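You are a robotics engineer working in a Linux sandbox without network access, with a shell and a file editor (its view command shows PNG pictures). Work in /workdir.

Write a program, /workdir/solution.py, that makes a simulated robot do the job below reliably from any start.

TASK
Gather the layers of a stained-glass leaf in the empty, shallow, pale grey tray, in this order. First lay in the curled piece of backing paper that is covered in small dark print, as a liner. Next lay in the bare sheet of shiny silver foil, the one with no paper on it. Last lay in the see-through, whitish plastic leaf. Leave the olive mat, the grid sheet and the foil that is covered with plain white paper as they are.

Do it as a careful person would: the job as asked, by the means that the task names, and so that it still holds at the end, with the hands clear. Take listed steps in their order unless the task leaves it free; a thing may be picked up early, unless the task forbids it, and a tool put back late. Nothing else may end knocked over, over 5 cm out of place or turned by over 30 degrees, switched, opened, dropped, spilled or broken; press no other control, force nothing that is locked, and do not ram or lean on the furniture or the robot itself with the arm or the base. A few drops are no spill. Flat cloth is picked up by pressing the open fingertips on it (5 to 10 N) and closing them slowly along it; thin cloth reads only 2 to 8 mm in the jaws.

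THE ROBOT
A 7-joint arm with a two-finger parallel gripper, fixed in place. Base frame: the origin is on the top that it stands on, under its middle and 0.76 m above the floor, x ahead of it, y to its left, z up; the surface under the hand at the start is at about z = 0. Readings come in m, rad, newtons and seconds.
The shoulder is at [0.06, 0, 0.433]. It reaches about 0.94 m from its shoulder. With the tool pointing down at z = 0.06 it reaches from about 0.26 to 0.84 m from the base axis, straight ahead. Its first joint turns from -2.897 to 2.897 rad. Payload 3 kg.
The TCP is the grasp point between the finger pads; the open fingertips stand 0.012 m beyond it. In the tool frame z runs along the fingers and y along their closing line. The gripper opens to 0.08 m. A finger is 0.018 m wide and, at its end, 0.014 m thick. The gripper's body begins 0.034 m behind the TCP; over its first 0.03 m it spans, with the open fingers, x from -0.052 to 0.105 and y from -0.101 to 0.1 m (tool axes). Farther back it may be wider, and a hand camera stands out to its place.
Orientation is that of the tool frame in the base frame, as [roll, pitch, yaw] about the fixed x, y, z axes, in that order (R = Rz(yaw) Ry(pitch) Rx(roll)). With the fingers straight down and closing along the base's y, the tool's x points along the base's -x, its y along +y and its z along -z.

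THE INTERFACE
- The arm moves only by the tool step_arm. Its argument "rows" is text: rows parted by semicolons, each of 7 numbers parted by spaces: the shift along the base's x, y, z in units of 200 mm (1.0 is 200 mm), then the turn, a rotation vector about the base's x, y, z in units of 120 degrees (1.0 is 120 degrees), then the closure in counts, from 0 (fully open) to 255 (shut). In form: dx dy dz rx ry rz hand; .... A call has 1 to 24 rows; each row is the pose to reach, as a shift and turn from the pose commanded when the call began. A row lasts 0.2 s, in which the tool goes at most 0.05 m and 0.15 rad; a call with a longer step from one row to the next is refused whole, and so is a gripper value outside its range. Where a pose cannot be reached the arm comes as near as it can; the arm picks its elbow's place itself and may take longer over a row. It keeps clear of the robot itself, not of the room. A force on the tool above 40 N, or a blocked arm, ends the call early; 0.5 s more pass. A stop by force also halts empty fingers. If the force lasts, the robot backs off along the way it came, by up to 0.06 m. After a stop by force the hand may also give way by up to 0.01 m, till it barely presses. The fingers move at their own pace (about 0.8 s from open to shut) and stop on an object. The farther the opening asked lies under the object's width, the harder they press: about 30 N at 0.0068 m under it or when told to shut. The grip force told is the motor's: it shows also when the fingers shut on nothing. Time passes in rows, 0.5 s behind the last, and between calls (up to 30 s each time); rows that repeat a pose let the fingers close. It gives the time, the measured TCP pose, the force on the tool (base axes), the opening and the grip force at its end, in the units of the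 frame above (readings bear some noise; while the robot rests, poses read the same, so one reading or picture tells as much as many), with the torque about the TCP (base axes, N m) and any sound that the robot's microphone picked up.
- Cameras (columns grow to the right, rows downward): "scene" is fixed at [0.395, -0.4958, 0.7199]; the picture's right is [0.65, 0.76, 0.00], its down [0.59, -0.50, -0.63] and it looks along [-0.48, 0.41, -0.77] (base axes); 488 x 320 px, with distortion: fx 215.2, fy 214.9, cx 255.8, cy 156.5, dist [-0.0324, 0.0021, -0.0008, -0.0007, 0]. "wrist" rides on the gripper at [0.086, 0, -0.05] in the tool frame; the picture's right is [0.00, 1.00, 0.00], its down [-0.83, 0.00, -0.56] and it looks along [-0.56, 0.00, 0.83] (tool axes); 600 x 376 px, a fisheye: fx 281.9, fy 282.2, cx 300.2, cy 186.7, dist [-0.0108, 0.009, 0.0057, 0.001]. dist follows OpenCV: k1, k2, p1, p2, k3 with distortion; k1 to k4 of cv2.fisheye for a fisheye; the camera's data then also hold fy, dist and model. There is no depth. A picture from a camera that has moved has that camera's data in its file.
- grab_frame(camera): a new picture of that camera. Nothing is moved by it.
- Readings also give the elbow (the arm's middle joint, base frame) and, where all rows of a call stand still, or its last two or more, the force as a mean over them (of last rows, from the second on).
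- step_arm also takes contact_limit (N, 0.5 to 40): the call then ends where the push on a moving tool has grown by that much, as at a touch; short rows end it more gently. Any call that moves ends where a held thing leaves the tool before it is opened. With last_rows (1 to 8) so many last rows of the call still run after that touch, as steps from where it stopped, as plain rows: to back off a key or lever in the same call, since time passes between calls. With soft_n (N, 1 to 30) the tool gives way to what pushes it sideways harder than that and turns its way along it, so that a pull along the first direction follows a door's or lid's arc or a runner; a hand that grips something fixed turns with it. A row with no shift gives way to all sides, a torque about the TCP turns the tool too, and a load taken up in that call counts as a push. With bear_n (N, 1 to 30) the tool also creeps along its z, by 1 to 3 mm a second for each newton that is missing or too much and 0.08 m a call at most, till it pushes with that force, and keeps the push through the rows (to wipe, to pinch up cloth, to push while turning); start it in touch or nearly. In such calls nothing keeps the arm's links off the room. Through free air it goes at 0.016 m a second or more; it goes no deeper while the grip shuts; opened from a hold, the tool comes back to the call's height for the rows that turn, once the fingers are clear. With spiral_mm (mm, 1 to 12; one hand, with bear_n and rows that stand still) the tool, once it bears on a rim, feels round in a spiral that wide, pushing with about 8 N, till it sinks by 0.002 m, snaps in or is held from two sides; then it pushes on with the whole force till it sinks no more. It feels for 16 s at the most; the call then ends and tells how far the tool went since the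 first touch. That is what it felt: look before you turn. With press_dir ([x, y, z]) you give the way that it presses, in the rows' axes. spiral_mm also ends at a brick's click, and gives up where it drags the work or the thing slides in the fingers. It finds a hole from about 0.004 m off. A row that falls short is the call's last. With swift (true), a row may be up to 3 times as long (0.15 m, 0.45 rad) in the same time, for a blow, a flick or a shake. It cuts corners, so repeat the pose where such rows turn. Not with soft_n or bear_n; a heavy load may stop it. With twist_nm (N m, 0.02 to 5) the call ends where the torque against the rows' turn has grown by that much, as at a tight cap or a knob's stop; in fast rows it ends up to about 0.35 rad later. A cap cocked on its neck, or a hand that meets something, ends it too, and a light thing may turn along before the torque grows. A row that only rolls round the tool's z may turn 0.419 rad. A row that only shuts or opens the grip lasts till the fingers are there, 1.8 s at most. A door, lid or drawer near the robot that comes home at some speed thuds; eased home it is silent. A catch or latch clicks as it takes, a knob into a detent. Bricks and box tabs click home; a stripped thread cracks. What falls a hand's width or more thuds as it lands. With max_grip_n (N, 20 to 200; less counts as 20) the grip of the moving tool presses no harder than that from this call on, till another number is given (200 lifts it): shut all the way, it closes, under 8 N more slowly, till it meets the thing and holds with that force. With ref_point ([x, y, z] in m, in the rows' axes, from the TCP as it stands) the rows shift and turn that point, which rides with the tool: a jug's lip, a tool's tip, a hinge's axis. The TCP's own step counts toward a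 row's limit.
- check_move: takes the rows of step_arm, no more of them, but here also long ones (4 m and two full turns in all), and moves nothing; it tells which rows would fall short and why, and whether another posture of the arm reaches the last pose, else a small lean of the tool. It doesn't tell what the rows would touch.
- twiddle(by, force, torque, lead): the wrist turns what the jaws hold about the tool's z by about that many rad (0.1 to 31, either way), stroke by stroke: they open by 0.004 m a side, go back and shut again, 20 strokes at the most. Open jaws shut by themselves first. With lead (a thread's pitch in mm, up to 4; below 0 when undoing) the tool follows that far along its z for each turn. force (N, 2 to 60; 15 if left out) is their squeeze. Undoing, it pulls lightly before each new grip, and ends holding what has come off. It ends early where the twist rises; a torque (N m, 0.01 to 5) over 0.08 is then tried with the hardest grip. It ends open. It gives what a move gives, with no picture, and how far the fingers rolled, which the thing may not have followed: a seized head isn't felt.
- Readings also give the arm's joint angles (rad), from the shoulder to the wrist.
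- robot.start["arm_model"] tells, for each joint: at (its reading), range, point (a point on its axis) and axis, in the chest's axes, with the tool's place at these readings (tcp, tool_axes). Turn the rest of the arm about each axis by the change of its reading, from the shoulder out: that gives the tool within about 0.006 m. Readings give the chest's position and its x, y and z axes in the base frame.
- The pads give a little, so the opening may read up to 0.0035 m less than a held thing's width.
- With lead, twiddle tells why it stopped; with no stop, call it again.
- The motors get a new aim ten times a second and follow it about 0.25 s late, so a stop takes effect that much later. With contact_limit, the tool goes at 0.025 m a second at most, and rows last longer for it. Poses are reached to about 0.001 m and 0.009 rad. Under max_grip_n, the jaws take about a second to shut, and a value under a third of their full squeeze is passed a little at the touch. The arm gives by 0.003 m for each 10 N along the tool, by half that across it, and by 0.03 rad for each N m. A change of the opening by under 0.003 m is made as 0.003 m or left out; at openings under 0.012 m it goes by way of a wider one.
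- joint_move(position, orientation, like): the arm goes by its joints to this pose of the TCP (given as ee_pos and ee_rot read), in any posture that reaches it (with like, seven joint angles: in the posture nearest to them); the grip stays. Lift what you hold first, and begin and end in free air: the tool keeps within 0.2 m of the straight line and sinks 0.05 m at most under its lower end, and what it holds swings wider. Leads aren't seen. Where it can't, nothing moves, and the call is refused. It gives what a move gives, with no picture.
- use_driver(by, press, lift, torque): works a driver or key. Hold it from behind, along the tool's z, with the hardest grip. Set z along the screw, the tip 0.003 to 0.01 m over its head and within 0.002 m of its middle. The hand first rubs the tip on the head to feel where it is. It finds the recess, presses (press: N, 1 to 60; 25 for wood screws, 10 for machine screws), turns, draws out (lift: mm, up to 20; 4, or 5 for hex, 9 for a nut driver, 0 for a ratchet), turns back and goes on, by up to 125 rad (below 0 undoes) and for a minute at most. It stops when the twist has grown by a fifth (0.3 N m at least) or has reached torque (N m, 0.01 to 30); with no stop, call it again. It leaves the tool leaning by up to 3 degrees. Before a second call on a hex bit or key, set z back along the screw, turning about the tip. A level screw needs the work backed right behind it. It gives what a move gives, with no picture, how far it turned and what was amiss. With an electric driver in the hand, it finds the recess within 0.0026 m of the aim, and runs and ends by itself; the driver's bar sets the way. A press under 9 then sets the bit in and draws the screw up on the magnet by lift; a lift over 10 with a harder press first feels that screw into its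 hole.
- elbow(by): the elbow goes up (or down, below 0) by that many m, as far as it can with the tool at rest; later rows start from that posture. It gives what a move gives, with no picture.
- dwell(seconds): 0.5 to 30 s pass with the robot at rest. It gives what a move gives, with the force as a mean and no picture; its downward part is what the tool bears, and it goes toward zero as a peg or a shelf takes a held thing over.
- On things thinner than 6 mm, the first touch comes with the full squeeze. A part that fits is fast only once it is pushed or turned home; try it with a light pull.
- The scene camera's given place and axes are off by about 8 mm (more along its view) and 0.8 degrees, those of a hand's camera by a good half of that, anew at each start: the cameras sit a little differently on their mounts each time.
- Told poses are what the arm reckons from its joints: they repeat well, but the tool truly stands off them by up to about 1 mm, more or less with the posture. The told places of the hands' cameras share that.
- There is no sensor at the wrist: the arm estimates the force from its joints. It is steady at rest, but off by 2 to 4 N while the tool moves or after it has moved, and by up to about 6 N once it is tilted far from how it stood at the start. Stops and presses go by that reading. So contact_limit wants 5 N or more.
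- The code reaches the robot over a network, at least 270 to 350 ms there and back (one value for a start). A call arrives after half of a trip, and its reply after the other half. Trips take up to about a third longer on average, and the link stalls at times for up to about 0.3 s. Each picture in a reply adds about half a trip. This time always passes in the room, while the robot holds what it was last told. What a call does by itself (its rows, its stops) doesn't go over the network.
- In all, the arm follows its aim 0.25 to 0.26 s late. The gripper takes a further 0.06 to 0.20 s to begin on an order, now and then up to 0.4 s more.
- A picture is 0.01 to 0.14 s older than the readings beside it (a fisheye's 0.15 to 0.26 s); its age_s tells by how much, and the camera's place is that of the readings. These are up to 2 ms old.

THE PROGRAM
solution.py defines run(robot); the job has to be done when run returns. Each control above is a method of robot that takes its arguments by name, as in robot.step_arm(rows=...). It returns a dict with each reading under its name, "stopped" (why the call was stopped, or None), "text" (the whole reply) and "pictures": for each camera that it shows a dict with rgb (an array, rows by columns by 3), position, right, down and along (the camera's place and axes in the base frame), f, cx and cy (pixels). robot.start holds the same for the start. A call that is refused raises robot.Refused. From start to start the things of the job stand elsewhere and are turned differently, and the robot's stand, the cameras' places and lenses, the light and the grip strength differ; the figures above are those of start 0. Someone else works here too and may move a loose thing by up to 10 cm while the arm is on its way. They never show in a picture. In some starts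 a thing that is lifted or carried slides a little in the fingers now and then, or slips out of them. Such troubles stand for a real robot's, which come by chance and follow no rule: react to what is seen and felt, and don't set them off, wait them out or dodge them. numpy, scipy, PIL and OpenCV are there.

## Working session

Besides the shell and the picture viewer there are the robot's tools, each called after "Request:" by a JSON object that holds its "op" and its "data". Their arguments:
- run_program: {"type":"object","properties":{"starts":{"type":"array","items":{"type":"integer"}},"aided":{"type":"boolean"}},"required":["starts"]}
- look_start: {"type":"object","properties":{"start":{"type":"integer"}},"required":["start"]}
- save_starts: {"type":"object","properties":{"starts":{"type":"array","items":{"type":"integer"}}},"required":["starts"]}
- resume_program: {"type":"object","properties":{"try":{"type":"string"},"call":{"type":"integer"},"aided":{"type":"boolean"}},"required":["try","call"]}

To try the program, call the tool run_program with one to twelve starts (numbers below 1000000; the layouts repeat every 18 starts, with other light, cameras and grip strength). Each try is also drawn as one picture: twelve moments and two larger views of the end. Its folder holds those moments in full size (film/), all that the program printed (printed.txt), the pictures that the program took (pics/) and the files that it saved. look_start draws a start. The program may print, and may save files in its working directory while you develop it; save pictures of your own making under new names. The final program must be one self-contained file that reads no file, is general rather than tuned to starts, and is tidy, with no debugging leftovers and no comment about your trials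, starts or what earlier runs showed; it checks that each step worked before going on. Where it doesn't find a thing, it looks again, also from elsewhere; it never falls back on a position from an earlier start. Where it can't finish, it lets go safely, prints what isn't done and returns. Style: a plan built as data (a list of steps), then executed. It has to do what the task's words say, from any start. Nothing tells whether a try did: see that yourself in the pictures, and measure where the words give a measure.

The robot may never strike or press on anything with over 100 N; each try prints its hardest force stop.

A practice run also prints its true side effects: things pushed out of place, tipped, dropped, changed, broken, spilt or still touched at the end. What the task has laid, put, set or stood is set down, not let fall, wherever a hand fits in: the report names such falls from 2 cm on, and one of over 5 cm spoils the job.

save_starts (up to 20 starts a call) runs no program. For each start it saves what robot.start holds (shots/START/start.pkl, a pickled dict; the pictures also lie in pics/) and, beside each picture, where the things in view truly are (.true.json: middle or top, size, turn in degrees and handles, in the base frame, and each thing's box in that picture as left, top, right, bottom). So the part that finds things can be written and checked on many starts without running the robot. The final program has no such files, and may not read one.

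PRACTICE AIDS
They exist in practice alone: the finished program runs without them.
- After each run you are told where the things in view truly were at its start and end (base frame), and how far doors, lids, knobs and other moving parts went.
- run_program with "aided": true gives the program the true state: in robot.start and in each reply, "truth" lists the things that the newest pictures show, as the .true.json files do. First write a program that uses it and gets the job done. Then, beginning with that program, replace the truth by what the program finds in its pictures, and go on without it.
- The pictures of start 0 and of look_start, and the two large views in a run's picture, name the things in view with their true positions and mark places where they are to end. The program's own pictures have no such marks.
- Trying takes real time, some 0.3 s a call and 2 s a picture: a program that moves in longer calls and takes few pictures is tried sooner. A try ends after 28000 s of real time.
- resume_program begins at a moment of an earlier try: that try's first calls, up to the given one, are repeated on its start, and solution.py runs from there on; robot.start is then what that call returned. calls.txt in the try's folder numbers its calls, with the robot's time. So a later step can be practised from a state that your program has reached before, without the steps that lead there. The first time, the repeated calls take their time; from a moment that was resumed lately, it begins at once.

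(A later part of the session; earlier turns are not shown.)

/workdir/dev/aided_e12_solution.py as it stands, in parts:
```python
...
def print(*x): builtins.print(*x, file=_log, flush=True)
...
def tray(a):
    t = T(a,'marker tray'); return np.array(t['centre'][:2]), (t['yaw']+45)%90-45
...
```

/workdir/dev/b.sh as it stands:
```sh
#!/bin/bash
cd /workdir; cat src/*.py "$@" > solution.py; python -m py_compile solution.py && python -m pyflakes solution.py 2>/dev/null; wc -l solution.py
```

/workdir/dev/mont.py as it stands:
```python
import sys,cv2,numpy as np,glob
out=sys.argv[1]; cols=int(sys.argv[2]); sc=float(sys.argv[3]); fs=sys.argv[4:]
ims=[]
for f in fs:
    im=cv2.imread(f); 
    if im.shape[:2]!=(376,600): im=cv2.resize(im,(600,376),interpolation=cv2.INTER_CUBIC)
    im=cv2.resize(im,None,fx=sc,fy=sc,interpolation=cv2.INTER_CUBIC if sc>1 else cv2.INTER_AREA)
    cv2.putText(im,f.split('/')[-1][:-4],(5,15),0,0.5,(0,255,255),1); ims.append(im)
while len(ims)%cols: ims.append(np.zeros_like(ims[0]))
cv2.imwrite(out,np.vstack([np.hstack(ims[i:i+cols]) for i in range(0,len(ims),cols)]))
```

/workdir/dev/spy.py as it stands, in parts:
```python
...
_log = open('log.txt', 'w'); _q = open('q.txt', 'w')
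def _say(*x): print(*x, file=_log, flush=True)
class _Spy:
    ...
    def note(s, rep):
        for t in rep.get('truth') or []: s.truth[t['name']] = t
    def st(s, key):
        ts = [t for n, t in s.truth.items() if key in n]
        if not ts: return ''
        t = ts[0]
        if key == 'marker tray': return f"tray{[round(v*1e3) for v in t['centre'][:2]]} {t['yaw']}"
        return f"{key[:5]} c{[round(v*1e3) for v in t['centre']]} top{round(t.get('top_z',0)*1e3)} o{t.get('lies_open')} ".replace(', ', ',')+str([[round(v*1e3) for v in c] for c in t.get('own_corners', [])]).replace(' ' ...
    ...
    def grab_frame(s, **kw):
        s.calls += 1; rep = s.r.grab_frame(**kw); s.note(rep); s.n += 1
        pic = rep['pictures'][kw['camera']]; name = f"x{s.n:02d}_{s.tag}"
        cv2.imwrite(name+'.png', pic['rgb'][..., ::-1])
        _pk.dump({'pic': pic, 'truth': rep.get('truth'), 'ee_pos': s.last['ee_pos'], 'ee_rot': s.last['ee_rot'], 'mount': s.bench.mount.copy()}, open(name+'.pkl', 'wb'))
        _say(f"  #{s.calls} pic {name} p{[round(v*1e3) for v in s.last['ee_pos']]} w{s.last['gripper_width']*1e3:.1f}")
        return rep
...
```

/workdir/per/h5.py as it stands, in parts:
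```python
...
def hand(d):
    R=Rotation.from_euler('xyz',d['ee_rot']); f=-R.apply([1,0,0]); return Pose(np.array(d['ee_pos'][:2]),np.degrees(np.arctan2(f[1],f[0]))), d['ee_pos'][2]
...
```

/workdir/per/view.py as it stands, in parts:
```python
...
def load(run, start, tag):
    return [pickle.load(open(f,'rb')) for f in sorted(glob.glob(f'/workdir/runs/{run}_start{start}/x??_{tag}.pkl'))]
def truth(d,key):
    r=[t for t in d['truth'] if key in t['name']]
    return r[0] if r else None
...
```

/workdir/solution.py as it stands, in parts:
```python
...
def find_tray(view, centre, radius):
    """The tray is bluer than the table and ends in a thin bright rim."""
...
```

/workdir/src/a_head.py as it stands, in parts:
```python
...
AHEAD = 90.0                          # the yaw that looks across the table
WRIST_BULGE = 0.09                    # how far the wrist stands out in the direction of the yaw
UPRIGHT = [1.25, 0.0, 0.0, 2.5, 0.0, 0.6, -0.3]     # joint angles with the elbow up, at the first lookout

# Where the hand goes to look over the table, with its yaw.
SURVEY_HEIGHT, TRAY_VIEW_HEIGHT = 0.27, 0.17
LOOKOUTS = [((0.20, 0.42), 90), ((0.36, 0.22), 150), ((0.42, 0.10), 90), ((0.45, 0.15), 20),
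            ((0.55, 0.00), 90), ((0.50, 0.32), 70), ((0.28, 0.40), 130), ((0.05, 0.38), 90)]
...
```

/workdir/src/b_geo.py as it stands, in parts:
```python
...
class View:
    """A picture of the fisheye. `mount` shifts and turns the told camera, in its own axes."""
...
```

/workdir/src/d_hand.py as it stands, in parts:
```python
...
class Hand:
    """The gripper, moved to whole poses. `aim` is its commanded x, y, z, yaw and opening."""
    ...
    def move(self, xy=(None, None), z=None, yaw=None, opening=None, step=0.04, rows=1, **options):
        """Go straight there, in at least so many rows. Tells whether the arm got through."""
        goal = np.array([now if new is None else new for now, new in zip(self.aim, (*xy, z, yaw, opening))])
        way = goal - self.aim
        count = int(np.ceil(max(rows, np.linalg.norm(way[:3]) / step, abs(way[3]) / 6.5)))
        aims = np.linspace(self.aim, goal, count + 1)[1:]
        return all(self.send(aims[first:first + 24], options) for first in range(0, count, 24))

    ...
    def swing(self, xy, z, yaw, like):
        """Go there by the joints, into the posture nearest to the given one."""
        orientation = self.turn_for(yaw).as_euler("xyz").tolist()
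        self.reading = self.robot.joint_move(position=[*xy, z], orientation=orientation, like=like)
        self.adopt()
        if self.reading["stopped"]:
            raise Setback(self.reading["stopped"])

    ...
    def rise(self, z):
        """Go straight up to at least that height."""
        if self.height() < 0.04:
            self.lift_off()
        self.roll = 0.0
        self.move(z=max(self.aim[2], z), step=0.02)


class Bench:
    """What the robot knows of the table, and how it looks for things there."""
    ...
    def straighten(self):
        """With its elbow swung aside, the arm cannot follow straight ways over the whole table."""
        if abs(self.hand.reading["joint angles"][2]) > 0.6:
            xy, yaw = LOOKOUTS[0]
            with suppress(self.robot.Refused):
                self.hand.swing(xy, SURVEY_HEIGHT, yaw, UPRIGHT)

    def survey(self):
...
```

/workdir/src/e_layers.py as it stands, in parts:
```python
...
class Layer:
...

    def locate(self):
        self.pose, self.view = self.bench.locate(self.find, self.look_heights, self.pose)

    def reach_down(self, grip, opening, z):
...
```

```bash
cd /workdir; for s in 233 200 235; do echo == $s; cat runs/031_start$s/q.txt; done; cut -c1-230 runs/031_start235/log.txt
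```

```text
== 233
1 look_tray [504, 244, 270] 0 [0.5, 0.13, 0.0, 2.37, -0.0, 0.64, 0.5] [0.17, 0.06, 0.74]
2 look_tray [199, 420, 270] 90 [0.86, -0.03, 0.4, 2.58, 0.02, 0.59, -0.34] [0.08, 0.07, 0.75]
3 look_tray [200, 420, 270] 90 [0.85, -0.03, 0.4, 2.58, 0.02, 0.58, -0.34] [0.08, 0.07, 0.75]
5 look_tray [360, 220, 270] 150 [0.69, -0.22, -0.06, 2.81, -0.01, 0.56, -1.98] [0.07, 0.0, 0.76]
6 look_tray [359, 220, 270] 150 [0.69, -0.22, -0.06, 2.81, -0.02, 0.55, -1.97] [0.07, 0.0, 0.76]
8 look_tray [420, 100, 270] 90 [0.38, -0.22, -0.11, 2.8, -0.04, 0.55, -1.26] [0.07, -0.0, 0.76]
9 look_tray [420, 100, 270] 90 [0.37, -0.22, -0.11, 2.8, -0.05, 0.55, -1.26] [0.07, -0.0, 0.76]
11 look_tray [450, 150, 269] 20 [0.3, -0.09, 0.07, 2.66, 0.02, 0.57, 0.01] [0.11, 0.02, 0.75]
12 look_tray [450, 150, 270] 20 [0.3, -0.09, 0.07, 2.66, 0.02, 0.57, 0.01] [0.11, 0.02, 0.75]
14 find_paper [322, 106, 180] 90 [-0.84, -0.47, 1.61, 2.96, 1.26, 0.49, -2.03] [0.03, 0.16, 0.71]
15 find_paper [322, 106, 180] 90 [-0.84, -0.47, 1.6, 2.96, 1.26, 0.5, -2.03] [0.03, 0.16, 0.71]
17 find_paper [322, 105, 130] 90 [-1.3, -0.54, 2.11, 2.85, 1.6, 0.46, -2.29] [0.07, 0.21, 0.68]
18 find_paper [322, 105, 130] 90 [-1.3, -0.54, 2.11, 2.85, 1.59, 0.46, -2.28] [0.08, 0.21, 0.68]
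21 pick_paper [276, 87, 60] 90 [-1.4, -0.81, 2.4, 2.81, 2.1, 0.6, -2.57] [0.07, 0.28, 0.61]
22 pick_paper [275, 87, 19] 90 [-1.45, -0.97, 2.49, 2.72, 2.21, 0.67, -2.61] [0.07, 0.3, 0.56]
23 pick_paper [275, 87, 19] 90 [-1.45, -0.97, 2.5, 2.72, 2.21, 0.67, -2.61] [0.07, 0.3, 0.56]
24 pick_paper [275, 87, 32] 90 [-1.43, -0.92, 2.46, 2.75, 2.18, 0.65, -2.6] [0.07, 0.29, 0.57]
25 pick_paper [295, 87, 105] 90 [-1.35, -0.63, 2.23, 2.87, 1.84, 0.51, -2.47] [0.07, 0.24, 0.66]
26 pick_paper [295, 87, 104] 90 [-1.35, -0.63, 2.23, 2.87, 1.84, 0.51, -2.47] [0.07, 0.24, 0.66]
28 carry_paper [277, 479, 105] -179 [-1.14, -0.83, 2.38, 2.16, 1.07, 0.62, -2.72] [-0.0, 0.27, 0.6]
29 carry_paper [276, 479, 105] -179 [-1.14, -0.82, 2.38, 2.16, 1.08, 0.62, -2.72] [-0.0, 0.27, 0.6]
30 carry_paper [276, 479, 105] -179 [-1.14, -0.82, 2.38, 2.16, 1.08, 0.62, -2.72] [-0.0, 0.27, 0.6]
32 lay_paper [275, 480, 104] -180 [-1.14, -0.83, 2.38, 2.16, 1.08, 0.62, -2.7] [-0.0, 0.27, 0.6]
33 lay_paper [276, 480, 20] -180 [-1.26, -1.01, 2.53, 2.03, 1.23, 0.55, -2.79] [0.01, 0.3, 0.54]
34 lay_paper [276, 480, 20] -180 [-1.26, -1.01, 2.53, 2.03, 1.23, 0.55, -2.8] [0.01, 0.3, 0.54]
35 see_paper [276, 479, 33] -180 [-1.24, -0.98, 2.51, 2.05, 1.21, 0.56, -2.78] [0.01, 0.3, 0.55]
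36 see_paper [276, 479, 69] -180 [-1.19, -0.9, 2.45, 2.12, 1.16, 0.58, -2.76] [0.0, 0.29, 0.58]
37 see_paper [276, 480, 99] -180 [-1.16, -0.83, 2.4, 2.16, 1.08, 0.59, -2.71] [0.0, 0.27, 0.6]
38 see_paper [244, 514, 170] 90 [-0.85, -0.87, 2.09, 2.14, 1.11, 0.84, -1.04] [-0.06, 0.25, 0.6]
39 see_paper [244, 514, 170] 90 [-0.85, -0.87, 2.09, 2.14, 1.11, 0.84, -1.05] [-0.06, 0.25, 0.6]
41 find_foil [583, 40, 170] 90 [-1.92, -0.89, 2.04, 2.21, 1.17, 0.86, -2.24] [0.22, 0.23, 0.6]
42 find_foil [582, 40, 169] 90 [-1.92, -0.89, 2.04, 2.21, 1.17, 0.86, -2.24] [0.22, 0.23, 0.6]
44 find_foil [582, 40, 169] 90 [-1.92, -0.89, 2.04, 2.21, 1.17, 0.86, -2.24] [0.22, 0.23, 0.6]
45 find_foil [582, 40, 169] 90 [-1.92, -0.89, 2.04, 2.21, 1.17, 0.86, -2.24] [0.22, 0.23, 0.6]
== 200
1 look_tray [377, 252, 270] 0 [0.65, -0.13, 0.02, 2.7, 0.0, 0.56, 0.67] [0.09, 0.03, 0.76]
2 look_tray [200, 420, 270] 90 [1.0, -0.03, 0.25, 2.58, 0.02, 0.59, -0.34] [0.08, 0.07, 0.75]
3 look_tray [200, 420, 270] 90 [1.0, -0.03, 0.25, 2.58, 0.02, 0.59, -0.34] [0.08, 0.07, 0.75]
5 look_tray [360, 220, 270] 150 [0.81, -0.22, -0.19, 2.8, -0.06, 0.56, -1.95] [0.08, -0.0, 0.76]
6 look_tray [360, 220, 270] 150 [0.81, -0.22, -0.19, 2.81, -0.07, 0.56, -1.94] [0.08, -0.0, 0.76]
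8 look_tray [420, 100, 270] 90 [0.53, -0.22, -0.28, 2.8, -0.11, 0.56, -1.22] [0.08, -0.02, 0.76]
9 look_tray [420, 100, 270] 90 [0.53, -0.22, -0.28, 2.8, -0.12, 0.56, -1.22] [0.08, -0.02, 0.76]
11 look_tray [450, 150, 269] 20 [0.46, -0.09, -0.09, 2.66, -0.02, 0.58, 0.04] [0.11, 0.02, 0.76]
12 look_tray [450, 150, 270] 20 [0.46, -0.09, -0.09, 2.66, -0.02, 0.58, 0.03] [0.11, 0.02, 0.76]
14 find_paper [321, 157, 180] 90 [0.62, -0.04, -0.09, 3.01, -0.03, 0.17, -1.01] [0.12, 0.04, 0.75]
15 find_paper [321, 157, 180] 90 [0.62, -0.04, -0.09, 3.01, -0.02, 0.17, -1.01] [0.12, 0.04, 0.75]
17 find_paper [321, 156, 129] 90 [0.56, 0.22, 0.02, 2.96, 0.11, -0.04, -1.11] [0.19, 0.08, 0.72]
18 find_paper [321, 156, 130] 90 [0.56, 0.22, 0.02, 2.96, 0.11, -0.04, -1.11] [0.19, 0.08, 0.72]
21 pick_paper [274, 138, 60] 90 [0.48, 0.58, 0.13, 2.96, 0.18, -0.41, -1.15] [0.27, 0.12, 0.65]
22 pick_paper [274, 138, 19] 90 [0.48, 0.78, 0.11, 2.87, 0.17, -0.5, -1.15] [0.3, 0.14, 0.6]
23 pick_paper [274, 138, 19] 90 [0.48, 0.78, 0.11, 2.87, 0.17, -0.5, -1.15] [0.3, 0.14, 0.6]
24 pick_paper [274, 138, 32] 90 [0.48, 0.72, 0.11, 2.9, 0.17, -0.48, -1.15] [0.29, 0.13, 0.62]
25 pick_paper [294, 137, 105] 90 [0.48, 0.34, 0.1, 3.01, 0.17, -0.21, -1.16] [0.22, 0.09, 0.7]
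26 pick_paper [294, 137, 104] 90 [0.48, 0.34, 0.1, 3.01, 0.17, -0.21, -1.16] [0.22, 0.09, 0.7]
28 carry_paper [263, 524, 104] -169 [0.99, 0.65, 0.18, 2.11, -0.28, 0.4, -1.92] [0.19, 0.22, 0.63]
29 carry_paper [263, 524, 104] -170 [0.99, 0.65, 0.18, 2.11, -0.28, 0.4, -1.92] [0.19, 0.22, 0.63]
30 carry_paper [263, 524, 104] -170 [0.99, 0.65, 0.18, 2.11, -0.28, 0.4, -1.92] [0.19, 0.22, 0.63]
32 lay_paper [262, 524, 104] -171 [1.0, 0.65, 0.18, 2.11, -0.28, 0.4, -1.91] [0.19, 0.22, 0.64]
33 lay_paper [262, 524, 20] -171 [1.06, 0.87, 0.11, 2.01, -0.3, 0.28, -1.88] [0.2, 0.26, 0.57]
34 lay_paper [262, 524, 20] -171 [1.06, 0.87, 0.11, 2.01, -0.3, 0.28, -1.88] [0.2, 0.26, 0.57]
35 see_paper [261, 524, 33] -171 [1.05, 0.84, 0.12, 2.03, -0.3, 0.3, -1.88] [0.2, 0.26, 0.58]
36 see_paper [262, 524, 69] -171 [1.02, 0.74, 0.15, 2.08, -0.3, 0.34, -1.89] [0.19, 0.24, 0.61]
37 see_paper [261, 524, 100] -171 [1.02, 0.66, 0.16, 2.11, -0.26, 0.39, -1.92] [0.18, 0.23, 0.63]
38 see_paper [224, 553, 170] 90 [1.44, 0.51, -0.15, 2.11, 0.14, 0.52, -0.38] [0.1, 0.22, 0.67]
39 see_paper [224, 553, 170] 90 [1.44, 0.51, -0.15, 2.11, 0.14, 0.52, -0.38] [0.1, 0.22, 0.67]
41 find_foil [582, 91, 170] 90 [0.49, 0.44, -0.29, 2.28, 0.29, 0.46, -1.6] [0.25, 0.08, 0.69]
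42 find_foil [581, 91, 170] 90 [0.49, 0.44, -0.29, 2.28, 0.29, 0.45, -1.6] [0.25, 0.08, 0.69]
44 find_foil [580, 90, 170] 90 [0.49, 0.43, -0.29, 2.29, 0.29, 0.45, -1.6] [0.25, 0.08, 0.69]
45 find_foil [580, 90, 170] 90 [0.49, 0.43, -0.29, 2.29, 0.29, 0.45, -1.6] [0.25, 0.08, 0.69]
== 235
2 look_tray [200, 420, 270] 90 [1.09, -0.03, 0.16, 2.58, 0.01, 0.59, -0.33] [0.08, 0.07, 0.75]
3 look_tray [200, 420, 270] 90 [1.09, -0.03, 0.16, 2.58, 0.01, 0.59, -0.33] [0.08, 0.07, 0.75]
4 look_tray [200, 420, 270] 90 [1.09, -0.03, 0.16, 2.58, 0.01, 0.59, -0.33] [0.08, 0.07, 0.75]
6 look_tray [360, 220, 270] 150 [0.88, -0.23, -0.27, 2.8, -0.11, 0.56, -1.91] [0.08, -0.01, 0.76]
7 look_tray [360, 220, 270] 150 [0.88, -0.23, -0.26, 2.8, -0.12, 0.56, -1.9] [0.08, -0.01, 0.76]
9 look_tray [420, 100, 270] 90 [0.55, -0.23, -0.3, 2.8, -0.13, 0.56, -1.2] [0.08, -0.02, 0.76]
10 look_tray [420, 100, 270] 90 [0.55, -0.23, -0.3, 2.8, -0.13, 0.56, -1.2] [0.08, -0.02, 0.76]
12 look_tray [450, 150, 270] 20 [0.48, -0.09, -0.11, 2.66, -0.01, 0.57, 0.03] [0.11, 0.02, 0.76]
13 look_tray [450, 150, 270] 20 [0.48, -0.09, -0.11, 2.66, -0.01, 0.57, 0.03] [0.11, 0.02, 0.76]
15 find_paper [319, 105, 180] 90 [-0.66, -0.17, 1.3, 3.03, 0.82, 0.23, -1.74] [0.08, 0.08, 0.75]
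16 find_paper [319, 105, 180] 90 [-0.66, -0.18, 1.3, 3.03, 0.81, 0.24, -1.74] [0.08, 0.08, 0.75]
18 find_paper [320, 104, 130] 90 [-2.06, -0.26, 2.78, 2.87, 1.4, 0.09, -2.24] [0.16, 0.13, 0.72]
19 find_paper [320, 104, 130] 90 [-2.05, -0.26, 2.78, 2.88, 1.4, 0.09, -2.24] [0.16, 0.13, 0.72]
22 pick_paper [274, 86, 60] 90 [-1.73, -0.66, 2.6, 2.77, 2.15, 0.39, -2.79] [0.14, 0.24, 0.64]
23 pick_paper [273, 85, 19] 90 [-1.68, -0.86, 2.61, 2.7, 2.25, 0.52, -2.78] [0.13, 0.28, 0.59]
24 pick_paper [273, 85, 19] 90 [-1.68, -0.86, 2.61, 2.7, 2.25, 0.52, -2.78] [0.13, 0.28, 0.59]
25 pick_paper [273, 85, 32] 90 [-1.66, -0.81, 2.58, 2.73, 2.21, 0.5, -2.76] [0.13, 0.27, 0.6]
26 pick_paper [293, 85, 105] 90 [-1.68, -0.47, 2.47, 2.85, 1.85, 0.3, -2.58] [0.13, 0.19, 0.69]
27 pick_paper [293, 85, 105] 90 [-1.68, -0.47, 2.48, 2.85, 1.86, 0.3, -2.58] [0.13, 0.19, 0.69]
29 carry_paper [234, 458, 104] -176 [-1.15, -0.7, 2.49, 2.29, 1.01, 0.48, -2.7] [0.0, 0.25, 0.63]
30 carry_paper [234, 458, 105] -176 [-1.15, -0.7, 2.49, 2.29, 1.01, 0.48, -2.7] [0.0, 0.25, 0.63]
31 carry_paper [234, 458, 105] -176 [-1.15, -0.7, 2.49, 2.29, 1.01, 0.48, -2.7] [0.0, 0.25, 0.63]
33 lay_paper [233, 461, 105] -176 [-1.15, -0.7, 2.49, 2.28, 1.0, 0.48, -2.7] [0.0, 0.25, 0.63]
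34 lay_paper [232, 462, 20] -176 [-1.15, -0.98, 2.54, 2.13, 1.32, 0.51, -2.88] [-0.02, 0.29, 0.55]
35 lay_paper [232, 462, 20] -176 [-1.16, -0.98, 2.54, 2.13, 1.32, 0.51, -2.88] [-0.02, 0.29, 0.55]
36 see_paper [233, 462, 33] -176 [-1.14, -0.95, 2.52, 2.15, 1.3, 0.52, -2.87] [-0.02, 0.29, 0.56]
37 see_paper [233, 461, 70] -176 [-1.08, -0.86, 2.45, 2.22, 1.24, 0.54, -2.84] [-0.03, 0.27, 0.59]
38 see_paper [233, 461, 100] -176 [-1.02, -0.79, 2.38, 2.26, 1.17, 0.56, -2.79] [-0.03, 0.26, 0.61]
39 see_paper [197, 493, 170] 90 [-0.69, -0.84, 2.05, 2.25, 1.14, 0.81, -1.01] [-0.1, 0.22, 0.62]
40 see_paper [198, 493, 170] 90 [-0.69, -0.84, 2.05, 2.25, 1.14, 0.81, -1.01] [-0.09, 0.22, 0.62]
42 find_foil [578, 41, 170] 90 [-1.89, -0.91, 2.01, 2.22, 1.2, 0.87, -2.26] [0.22, 0.23, 0.6]
43 find_foil [578, 40, 170] 90 [-1.89, -0.91, 2.01, 2.22, 1.2, 0.87, -2.26] [0.22, 0.23, 0.6]
45 find_foil [578, 39, 170] 90 [-1.9, -0.91, 2.01, 2.22, 1.2, 0.87, -2.26] [0.22, 0.23, 0.6]
46 find_foil [578, 39, 170] 90 [-1.9, -0.91, 2.01, 2.22, 1.2, 0.87, -2.26] [0.22, 0.23, 0.6]
== bring the elbow up
  joint_move None [0.2004, 0.4201, 0.2698] [1.084, -0.028, 0.164, 2.583, 0.009, 0.586, -0.328]
== look over the table
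  #5 pic x01_look_tray p[200, 420, 270] w80.1
  #8 pic x02_look_tray p[360, 220, 270] w80.1
  #11 pic x03_look_tray p[420, 100, 270] w80.1
  #14 pic x04_look_tray p[450, 150, 270] w80.1
== find the tray
    find_tray [200, 500] a94 r1.96 | tray[200, 505] 94.0
    find_tray [202, 495] a94 r1.25 | tray[200, 505] 94.0
    find_tray [203, 482] a94 r1.01 | tray[200, 505] 94.0
    find_tray [196, 481] a182 r0.74 | tray[200, 505] 94.0
== find the printed paper
    find_paper [178, 380] a259 r0.00 | print c[298,115,4] top11 o0.77 [[289,68,10],[357,69,1],[356,163,0],[287,162,10]]
    find_paper [320, 115] a0 r1.47 | print c[298,115,4] top11 o0.77 [[289,68,10],[357,69,1],[356,163,0],[287,162,10]]
    find_paper [320, 115] a0 r1.46 | print c[298,115,4] top11 o0.77 [[289,68,10],[357,69,1],[356,163,0],[287,162,10]]
    find_paper [421, 203] a355 r0.00 | print c[298,115,4] top11 o0.77 [[289,68,10],[357,69,1],[356,163,0],[287,162,10]]
  #17 pic x05_find_paper p[319, 105, 180] w80.1
    find_paper [320, 114] a0 r1.88 | print c[298,115,4] top11 o0.77 [[289,68,10],[357,69,1],[356,163,0],[287,162,10]]
  #20 pic x06_find_paper p[320, 104, 130] w80.1
    find_paper [320, 114] a0 r1.99 | print c[298,115,4] top11 o0.77 [[289,68,10],[357,69,1],[356,163,0],[287,162,10]]
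== bring the paper within reach
  check every row is in reach
== pick up the paper
  #22 t46 p[274.2,85.7,59.9] y90 r-0.2 F[0.8,-0.1,1.2] w54.9 g0.1   print c[298,115,4] top11 o0.77 [[289,68,10],[357,69,1],[356,163,0],[287,162,10]]
  #23 t49 p[273.2,85.0,19.4] y90 r-0.1 F[-0.3,1.0,0.9] w54.9 g0.2 contact_limit   print c[298,115,4] top11 o0.77 [[289,68,10],[357,69,1],[356,163,1],[287,162,10]]
  #24 t53 p[273.2,85.1,19.2] y90 r-0.1 F[-0.3,1.1,1.0] w5.7 g0.5   print c[312,116,6] top25 o0.78 [[276,68,9],[375,71,1],[372,165,0],[304,153,3]]
  #25 t55 p[273.1,84.7,32.5] y90 r-0.1 F[-0.4,0.9,-1.2] w5.7 g0.0   print c[312,115,17] top38 o0.77 [[276,67,23],[374,71,5],[370,164,0],[304,153,16]]
  #28 pic x07_pick_paper p[293, 85, 105] w5.7
    find_paper [193, 75] a79 r0.00 | print c[332,116,87] top111 o0.76 [[296,68,95],[393,70,75],[389,164,65],[324,153,88]]
== carry the paper to the tray
  #32 pic x08_carry_paper p[234, 458, 105] w5.7
    find_tray [199, 503] a94 r1.40 | tray[200, 505] 94.0
== lay the paper in
  #34 t71 p[232.4,461.7,20.4] y-176 r+0.2 F[-1.1,-0.6,1.0] w5.7 g0.1 contact_limit   print c[199,498,9] top27 o0.78 [[249,465,11],[240,564,4],[146,555,4],[161,487,6]]
  #35 t74 p[232.3,461.7,20.4] y-176 r+0.2 F[-1.1,-0.6,1.0] w42.6 g0.0   print c[197,492,7] top21 o0.77 [[247,468,5],[237,557,4],[143,546,4],[155,478,4]]
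== see the paper lie in the tray
  #36 t76 p[232.9,461.5,33.3] y-176 r+0.2 F[-0.3,0.3,-1.5] w42.6 g0.1   print c[197,492,7] top21 o0.77 [[247,468,5],[237,557,4],[143,546,4],[155,478,4]]
  #37 t77 p[232.9,461.1,70.0] y-176 r-0.3 F[-0.1,0.9,-2.1] w42.6 g0.0   print c[197,492,7] top21 o0.77 [[247,468,5],[237,557,4],[143,546,4],[155,478,4]]
  #41 pic x09_see_paper p[198, 493, 170] w79.8
    find_tray [229, 498] a94 r1.63 | tray[230, 503] 93.0
    find_paper [192, 517] a97 r1.57 | print c[197,492,7] top21 o0.77 [[247,468,5],[237,557,4],[143,546,4],[155,478,4]]
== find the bare foil
    find_foil [36, 498] a92 r0.37 | flat  c[580,50,0] top0 o1.0 [[514,-5,0],[653,5,0],[646,105,0],[507,95,0]]
    find_foil [303, 136] a91 r0.61 | flat  c[580,50,0] top0 o1.0 [[514,-5,0],[653,5,0],[646,105,0],[507,95,0]]
    find_foil [578, 50] a4 r2.45 | flat  c[580,50,0] top0 o1.0 [[514,-5,0],[653,5,0],[646,105,0],[507,95,0]]
    find_foil [578, 50] a4 r2.03 | flat  c[580,50,0] top0 o1.0 [[514,-5,0],[653,5,0],[646,105,0],[507,95,0]]
  #44 pic x10_find_foil p[578, 40, 170] w79.8
    find_foil [578, 49] a4 r2.17 | flat  c[580,50,0] top0 o1.0 [[514,-5,0],[653,5,0],[646,105,0],[507,95,0]]
  #47 pic x11_find_foil p[578, 39, 170] w79.8
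    find_foil [578, 49] a4 r2.14 | flat  c[580,50,0] top0 o1.0 [[514,-5,0],[653,5,0],[646,105,0],[507,95,0]]
END tray[230, 503] 93.0 print c[197,492,7] top21 o0.77 [[247,468,5],[237,557,4],[143,546,4],[155,478,4]] flat  c[580,50,0] top0 o1.0 [[514,-5,0],[653,5,0],[646,105,0],[507,95,0]] aceta c[135,352,0] top0 o1.0 [[101,343,0],[145,317,
```

```bash
cd /workdir; python - <<'E'
import glob,re,numpy as np
for d in sorted(glob.glob('runs/*')):
    try: t=open(d+'/log.txt').read()
    except: continue
    tr=[(int(a),int(b)) for a,b in re.findall(r'tray\[(\d+), (\d+)\]',t)]
    fs=[(int(a),int(b)) for a,b,r in re.findall(r'find_tray \[(\d+), (\d+)\] a\S+ r(\S+)',t) if float(r)>1.3]
    out=''
    if tr: out+=f' truth span {np.ptp(tr,axis=0)}'
    if fs: out+=f' seen span {np.ptp(fs,axis=0)}'
    if (tr and np.ptp(tr,axis=0).max()>8) or (not tr and fs and np.ptp(fs,axis=0).max()>14): print(d,out)
print(len(glob.glob('runs/*/log.txt')))
E
```

```text
runs/017_start0  truth span [3 9] seen span [ 4 10]
runs/018_start10  truth span [ 4 17] seen span [2 1]
runs/018_start3  truth span [36 11] seen span [2 1]
runs/018_start9  truth span [26 15] seen span [28 15]
runs/019_start110  seen span [ 4 15]
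runs/019_start114  seen span [ 6 19]
runs/031_start235  truth span [30  2] seen span [30  5]
103
```

```bash
cd /workdir; python dev/mont.py /tmp/m.png 3 0.9 runs/031_start235/x08*.png runs/031_start235/x09*.png runs/028_start233/x13*.png runs/028_start233/x26*.png runs/028_start200/x08*.png runs/028_start200/x13*.png; cat dev/tw3.py
```

```text
def tweak(robot, spy):
    """Act as if the tray and the sheets had been moved since they were seen."""
    rng = np.random.default_rng(variant(robot, 1000))
    orig = Layer.carry
    def carry(self):
        if not getattr(self, 'fooled', False):
            self.fooled = True; t = self.bench.tray
            d = rng.uniform(0.03, 0.1)*unit(rng.uniform(-130, -20)); _say('FOOL tray', d)
            self.bench.tray = Pose(t.centre+d, t.angle+rng.uniform(-20, 20), t.rating)
        return orig(self)
    Layer.carry = carry
    sight = Bench.sightings
    def sightings(self, find):
        for i, p in enumerate(sight(self, find)):
            if i == 0 and spy.tag.startswith('find') and spy.tag != 'find_tray':
                d = rng.uniform(0.05, 0.1)*unit(rng.uniform(0, 360)); _say('FOOL', spy.tag, d); p = Pose(p.centre+d, p.angle, p.rating)
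            yield p
    Bench.sightings = sightings
```

View /tmp/m.png

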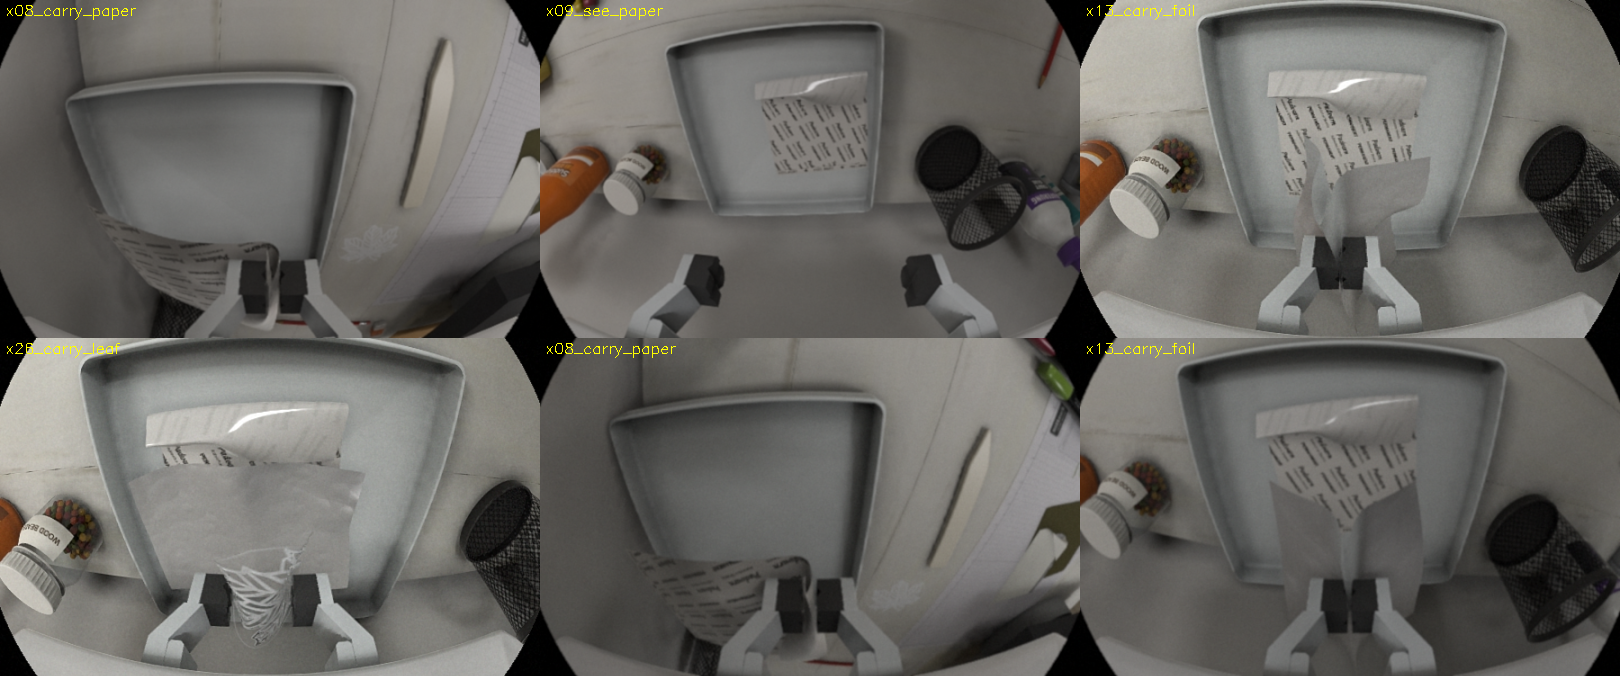

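```bash
cd /workdir; for d in 018_start3 018_start9 018_start10; do echo $d; grep -n "tray\[\|SETBACK\|^==\|STOP" runs/$d/log.txt | cut -c1-130 | awk '{print}' | grep -v "^.*== \(find\|bring\|pick\|look\)" | head -40; done
```

```text
018_start3
8:    find_tray [209, 525] a4 r2.20 | tray[207, 527] -175.0
9:    find_tray [209, 526] a4 r1.35 | tray[207, 527] -175.0
10:    find_tray [210, 523] a5 r0.98 | tray[207, 527] -175.0
11:    find_tray [209, 506] a183 r0.75 | tray[207, 527] -175.0
30:== carry the paper to the tray
35:    find_tray [207, 525] a4 r1.69 | tray[207, 527] -175.0
36:== lay the paper in
39:== see the paper lie in the tray
43:    find_tray [209, 525] a5 r1.88 | tray[207, 527] -175.0
45:!! SETBACK Setback('it does not show there')
70:!! SETBACK Setback('it did not come along')
71:  #77 t133 p[285.4,437.1,34.1] y162 r+0.2 F[-0.2,0.6,2.2] w5.9 g0.0 contact_limit  STOP stopped in row 16: the force on the too
72:END tray[243, 538] 162.0 print c[261,357,7] top19 o0.78 [[274,303,1],[336,368,4],[267,433,6],[223,380,6]] flat  c[580,100,0] to
018_start9
8:    find_tray [238, 523] a166 r2.31 | tray[237, 525] 166.0
9:    find_tray [239, 523] a166 r1.28 | tray[237, 525] 166.0
10:    find_tray [240, 525] a166 r0.95 | tray[237, 525] 166.0
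11:    find_tray [241, 517] a77 r1.01 | tray[237, 525] 166.0
30:== carry the paper to the tray
35:    find_tray [239, 524] a166 r2.22 | tray[237, 525] 166.0
36:== lay the paper in
39:== see the paper lie in the tray
43:    find_tray [238, 524] a166 r2.39 | tray[237, 525] 166.0
45:!! SETBACK Setback('it does not show there')
60:== carry the paper to the tray
62:    find_tray [236, 524] a166 r1.71 | tray[237, 525] 166.0
63:== lay the paper in
66:== see the paper lie in the tray
70:    find_tray [238, 524] a166 r2.35 | tray[237, 525] 166.0
90:== carry the foil to the tray
95:!! SETBACK Setback('it does not show in the hand')
104:    find_tray [238, 524] a166 r2.40 | tray[237, 525] 166.0
120:== carry the foil to the tray
122:    find_tray [238, 523] a166 r1.20 | tray[237, 525] 166.0
123:== lay the foil in
127:== smooth the foil out
131:== see the foil lie in the tray
135:    find_tray [238, 524] a166 r2.41 | tray[237, 525] 166.0
157:== carry the leaf to the tray
170:    find_tray [238, 523] a166 r1.70 | tray[237, 525] 166.0
171:== lay the leaf in
175:== see the leaf lie in the tray
179:    find_tray [252, 520] a167 r2.24 | tray[251, 520] 167.0
181:!! SETBACK Setback('it does not show there')
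198:== carry the leaf to the tray
203:    find_tray [251, 518] a167 r1.59 | tray[251, 520] 167.0
204:== lay the leaf in
208:== see the leaf lie in the tray
212:    find_tray [264, 509] a171 r2.27 | tray[263, 510] 171.0
214:END tray[263, 510] 171.0 print c[282,491,7] top21 o0.78 [[331,465,5],[324,554,4],[231,548,4],[239,479,4]] flat  c[301,527,20] 
018_start10
8:    find_tray [245, 526] a92 r2.29 | tray[243, 528] -88.0
9:    find_tray [246, 526] a92 r1.54 | tray[243, 528] -88.0
10:    find_tray [240, 528] a182 r0.93 | tray[243, 528] -88.0
11:    find_tray [244, 525] a93 r0.87 | tray[243, 528] -88.0
30:== carry the paper to the tray
35:    find_tray [244, 526] a92 r1.77 | tray[243, 528] -88.0
36:== lay the paper in
39:== see the paper lie in the tray
43:    find_tray [245, 527] a92 r2.20 | tray[243, 528] -88.0
45:!! SETBACK Setback('it does not show there')
70:!! SETBACK Setback('it did not come along')
75:END tray[239, 545] -87.0 print c[278,496,7] top22 o0.77 [[326,468,5],[322,559,4],[228,553,4],[236,484,4]] flat  c[580,100,0] to
```

```bash
cd /workdir; python - <<'E'
import json,glob
for s in range(200,218):
    d={}
    for f in glob.glob(f'shots/{s}/pics/*.true.json'):
        j=json.load(open(f)); j=j if isinstance(j,list) else j.get('things',j)
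        for t in j: d[t['name']]=t
    t=d.get('marker tray'); p=d.get('printed backing paper')
    print(s%18, t and (t['centre'],t['yaw']), p and p['centre'][1], [ (k,d[k]['centre'],d[k].get('size')) for k in ('pen pot','bead jar') if k in d] if s<202 else '')
E
python - <<'E'
def sub(f,a,b):
    s=open(f).read(); assert s.count(a)==1,(f,a,s.count(a)); open(f,'w').write(s.replace(a,b))
import os; os.chdir('/workdir')
sub('src/a_head.py','''WRIST_BULGE = 0.09                    # how far the wrist stands out in the direction of the yaw
UPRIGHT = [1.25, 0.0, 0.0, 2.5, 0.0, 0.6, -0.3]     # joint angles with the elbow up, at the first lookout
''','''WRIST_BULGE = 0.09                    # how far the wrist stands out in the direction of the yaw
HOME = (0.36, 0.30), 0.3, AHEAD       # a pose well clear of everything
UPRIGHT = [0.8, -0.1, 0.0, 2.6, 0.0, 0.7, -0.8]     # the joint angles there, with the elbow up
''')
sub('src/d_hand.py','''        """With its elbow swung aside, the arm cannot follow straight ways over the whole table."""
        if abs(self.hand.reading["joint angles"][2]) > 0.6:
            xy, yaw = LOOKOUTS[0]
            with suppress(self.robot.Refused):
                self.hand.swing(xy, SURVEY_HEIGHT, yaw, UPRIGHT)
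''','''        """With its elbow swung aside, the arm loses reach and its forearm needs more room."""
        if abs(self.hand.reading["joint angles"][2]) > 0.6:
            self.hand.rise(SURVEY_HEIGHT)
            self.hand.move(*HOME)
            with suppress(self.robot.Refused):
                self.hand.swing(*HOME, UPRIGHT)
''')
E
cat > dev/probe3.py <<'E'
def run(robot):
    b=Bench(robot); h=b.hand; s=robot.start
    print(s['clock'], s['ee_pos'], s['joint angles'], s['elbow'])
    b.straighten(); r=h.reading; print(r['clock'], r['ee_pos'], r['joint angles'], r['elbow'])
    for n,(x,z,yaw) in enumerate(((0.25,0.10,90),(0.28,0.05,90),(0.22,0.05,90))):
        h.move((x,0.50),yaw=yaw); h.move(z=z)
        out=[]
        for y in np.arange(0.545,0.62,0.005):
            ok=h.move((x,y),step=0.0025,contact_limit=10)
            r=h.reading
            out.append(f"{r['ee_pos'][1]*1e3:.1f}:{r['wrist_force'][1]}")
            if not ok: break
        print(x,z,yaw,' '.join(out),r['stopped'] and r['stopped'][:80], r['joint angles'], r['elbow'])
        h.move((x,0.50))
E
dev/b.sh dev/probe3.py
```

```text
2 ([0.224, 0.564, 0.011], -170.0) 0.165 []
3 ([0.207, 0.527, 0.011], -175.0) 0.165 [('pen pot', [0.05, 0.585, 0.049], [0.08, 0.08, 0.098])]
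4 ([0.195, 0.565, 0.011], 175.0) 0.165 
5 ([0.219, 0.528, 0.011], 170.0) 0.165 
6 ([0.232, 0.519, 0.011], 9.0) 0.165 
7 ([0.205, 0.537, 0.011], 1.0) 0.165 
8 ([0.204, 0.536, 0.011], 96.0) 0.165 
9 ([0.237, 0.525, 0.011], 166.0) 0.165 
10 ([0.243, 0.528, 0.011], -88.0) 0.165 
11 ([0.225, 0.525, 0.011], 102.0) 0.165 
12 ([0.236, 0.533, 0.011], -91.0) 0.165 
13 ([0.215, 0.506, 0.011], 80.0) 0.115 
14 ([0.237, 0.502, 0.011], -101.0) 0.115 
15 ([0.214, 0.562, 0.011], -85.0) 0.165 
16 ([0.184, 0.495, 0.011], 83.0) 0.115 
17 ([0.243, 0.524, 0.011], -89.0) 0.115 
0 ([0.209, 0.519, 0.011], 175.0) 0.165 
1 ([0.2, 0.505, 0.011], 94.0) 0.115 
979 solution.py
```

Request:
{"op": "resume_program", "data": {"try": "028_start233", "call": 44}}

```text
start 233: the program ran to its end; ended at 161 s after 33 calls; force stops 0; side effects: none; picture: runs/032_start233/film.png
truly, at the start (base frame, m): printed backing paper middle [0.298, 0.115, 0.004], its own corners [[0.289, 0.068, 0.01], [0.357, 0.069, 0.001], [0.356, 0.163, 0.0], [0.287, 0.162, 0.01]], 77% lying open; marker tray middle [0.243, 0.524, 0.011], turned -89.0 degrees; flat foil piece middle [0.58, 0.05, 0.0], its own corners [[0.514, -0.005, 0.0], [0.653, 0.005, 0.0], [0.646, 0.105, 0.0], [0.507, 0.095, 0.0]], 100% lying open; uncolored acetate leaf middle [0.135, 0.352, 0.0], its own corners [[0.101, 0.343, 0.0], [0.145, 0.317, 0.0], [0.164, 0.36, 0.0], [0.127, 0.386, 0.0]], 100% lying open; marker middle [0.475, 0.211, 0.007], turned -176.0 degrees; brush tip cap middle [0.457, 0.215, 0.007], turned 9.0 degrees; fine tip cap middle [0.47, 0.288, 0.007], turned -176.0 degrees; marker middle [0.449, 0.26, 0.007], turned 9.0 degrees; brush tip cap middle [0.478, 0.166, 0.007], turned -176.0 degrees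; marker middle [0.413, 0.258, 0.008], turned 176.0 degrees; brush tip cap middle [0.41, 0.213, 0.008], turned 176.0 degrees; card with a powdered leaf middle [0.585, 0.225, 0.0], its own corners [[0.635, 0.149, 0.0], [0.64, 0.297, 0.0], [0.535, 0.301, 0.0], [0.53, 0.153, 0.0]], 100% lying open; fine tip cap middle [0.437, 0.336, 0.007], turned 9.0 degrees; marker middle [0.384, 0.224, 0.008], turned 5.0 degrees; fine tip cap middle [0.397, 0.3, 0.008], turned 28.0 degrees; fine tip cap middle [0.419, 0.335, 0.007], turned 176.0 degrees
truly, at the end (base frame, m): printed backing paper middle [0.246, 0.511, 0.007], its own corners [[0.291, 0.487, 0.004], [0.292, 0.571, 0.004], [0.198, 0.571, 0.004], [0.202, 0.502, 0.005]], 76% lying open; marker tray middle [0.243, 0.524, 0.011], turned -89.0 degrees; flat foil piece middle [0.58, 0.05, 0.0], its own corners [[0.514, -0.005, 0.0], [0.653, 0.005, 0.0], [0.646, 0.105, 0.0], [0.507, 0.095, 0.0]], 100% lying open; uncolored acetate leaf middle [0.135, 0.352, 0.0], its own corners [[0.101, 0.343, 0.0], [0.145, 0.317, 0.0], [0.164, 0.36, 0.0], [0.127, 0.386, 0.0]], 100% lying open; bone folder middle [0.263, 0.34, 0.003], turned 8.0 degrees; pen pot middle [0.05, 0.535, 0.049], turned 0.0 degrees; lid middle [0.39, 0.54, 0.066], turned 0.0 degrees; bead jar middle [0.39, 0.54, 0.034], turned 0.0 degrees; glue bottle middle [-0.05, 0.55, 0.088], turned 0.0 degrees; alcohol spray bottle middle [0.5, 0.54, 0.112], turned 0.0 degrees; marker middle [0.413, 0.258, 0.008], turned 176.0 degrees; marker middle [0.384, 0.224, 0.008], turned 107.0 degrees; marker middle [0.449, 0.26, 0.007], turned 9.0 degrees; glue stick middle [-0.12, 0.56, 0.049], turned 0.0 degrees; brush tip cap middle [0.41, 0.213, 0.008], turned 176.0 degrees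; grid paper sheet middle [0.198, 0.15, 0.0], its own corners [[-0.018, 0.01, 0.0], [0.414, 0.01, 0.0], [0.414, 0.29, 0.0], [-0.018, 0.29, 0.0]], 100% lying open
101.0 [0.581, 0.0407, 0.1704] [-1.915, -0.888, 2.032, 2.213, 1.169, 0.86, -2.238] [0.2201, 0.2281, 0.6039]
108.7 [0.3605, 0.3003, 0.2998] [0.763, -0.15, 0.024, 2.627, 0.0, 0.665, -0.789] [0.0829, 0.0252, 0.7581]
0.25 0.1 90 544.5:-0.7 549.9:-1.5 555.2:-1.3 559.8:-1.7 564.5:-1.7 568.5:-3.5 568.6:-3.0 stopped in row 3: the force on the tool changed by as much as was asked; the com [1.091, 0.724, 0.145, 1.974, -0.199, 0.45, -0.192] [0.1738, 0.2461, 0.615]
0.28 0.05 90 545.5:-0.2 549.9:-1.4 555.2:-1.5 560.6:-1.6 565.7:-1.4 568.2:-8.5 568.7:-3.3 stopped in row 3: the force on the tool changed by as much as was asked; the com [1.068, 0.864, 0.119, 1.874, -0.237, 0.405, -0.209] [0.1932, 0.262, 0.5761]
0.22 0.05 90 544.9:-2.1 549.5:-1.7 555.1:-1.5 560.3:-1.7 565.3:-1.7 567.9:-8.9 568.2:-4.6 stopped in row 3: the force on the tool changed by as much as was asked; the com [1.143, 0.838, 0.131, 1.943, -0.241, 0.379, -0.115] [0.1702, 0.268, 0.5841]
```

```bash
cd /workdir; cp src_bak1/e_layers.py src/e_layers.py; python - <<'E'
def sub(f,a,b):
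    s=open(f).read(); assert s.count(a)==1,(f,a,s.count(a)); open(f,'w').write(s.replace(a,b))
sub('src/a_head.py','''WRIST_BULGE = 0.09                    # how far the wrist stands out in the direction of the yaw
''','')
sub('src/e_layers.py','''    def locate(self):
''','''    def locate(self):
        self.bench.straighten()
''')
sub('dev/spy.py',"        for t in rep.get('truth') or []: s.truth[t['name']] = t","""        for t in rep.get('truth') or []:
            s.truth[t['name']] = t
            if t['name'] in ('pen pot', 'bead jar', 'lid', 'glue bottle', 'alcohol spray bottle', 'bone folder', 'marker tray'):
                f = _first.setdefault(t['name'], [np.array(t['centre']), 0])
                d = np.linalg.norm(t['centre']-f[0])
                if abs(d-f[1]) > 0.0015: f[1] = d; _say('  MOVED', t['name'], round(d*1e3), 'call', s.calls, s.tag)""")
sub('dev/spy.py',"def _say(","_first = {}\ndef _say(")
E
cat > dev/tw5.py <<'E'
def tweak(robot, spy):
    orig = Hand.lower
    def lower(self, z):
        orig(self, z)
        tag = spy.tag; spy.tag = 'low_'+tag
        view = View(spy.grab_frame(camera='wrist')['pictures']['wrist'], spy.bench.mount)
        if tag.startswith('lay'): find_tray(view, spy.bench.tray.centre, 0.12)
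        spy.tag = tag
    Hand.lower = lower
E
dev/b.sh dev/spy.py dev/tw5.py
```

```text
1037 solution.py
```

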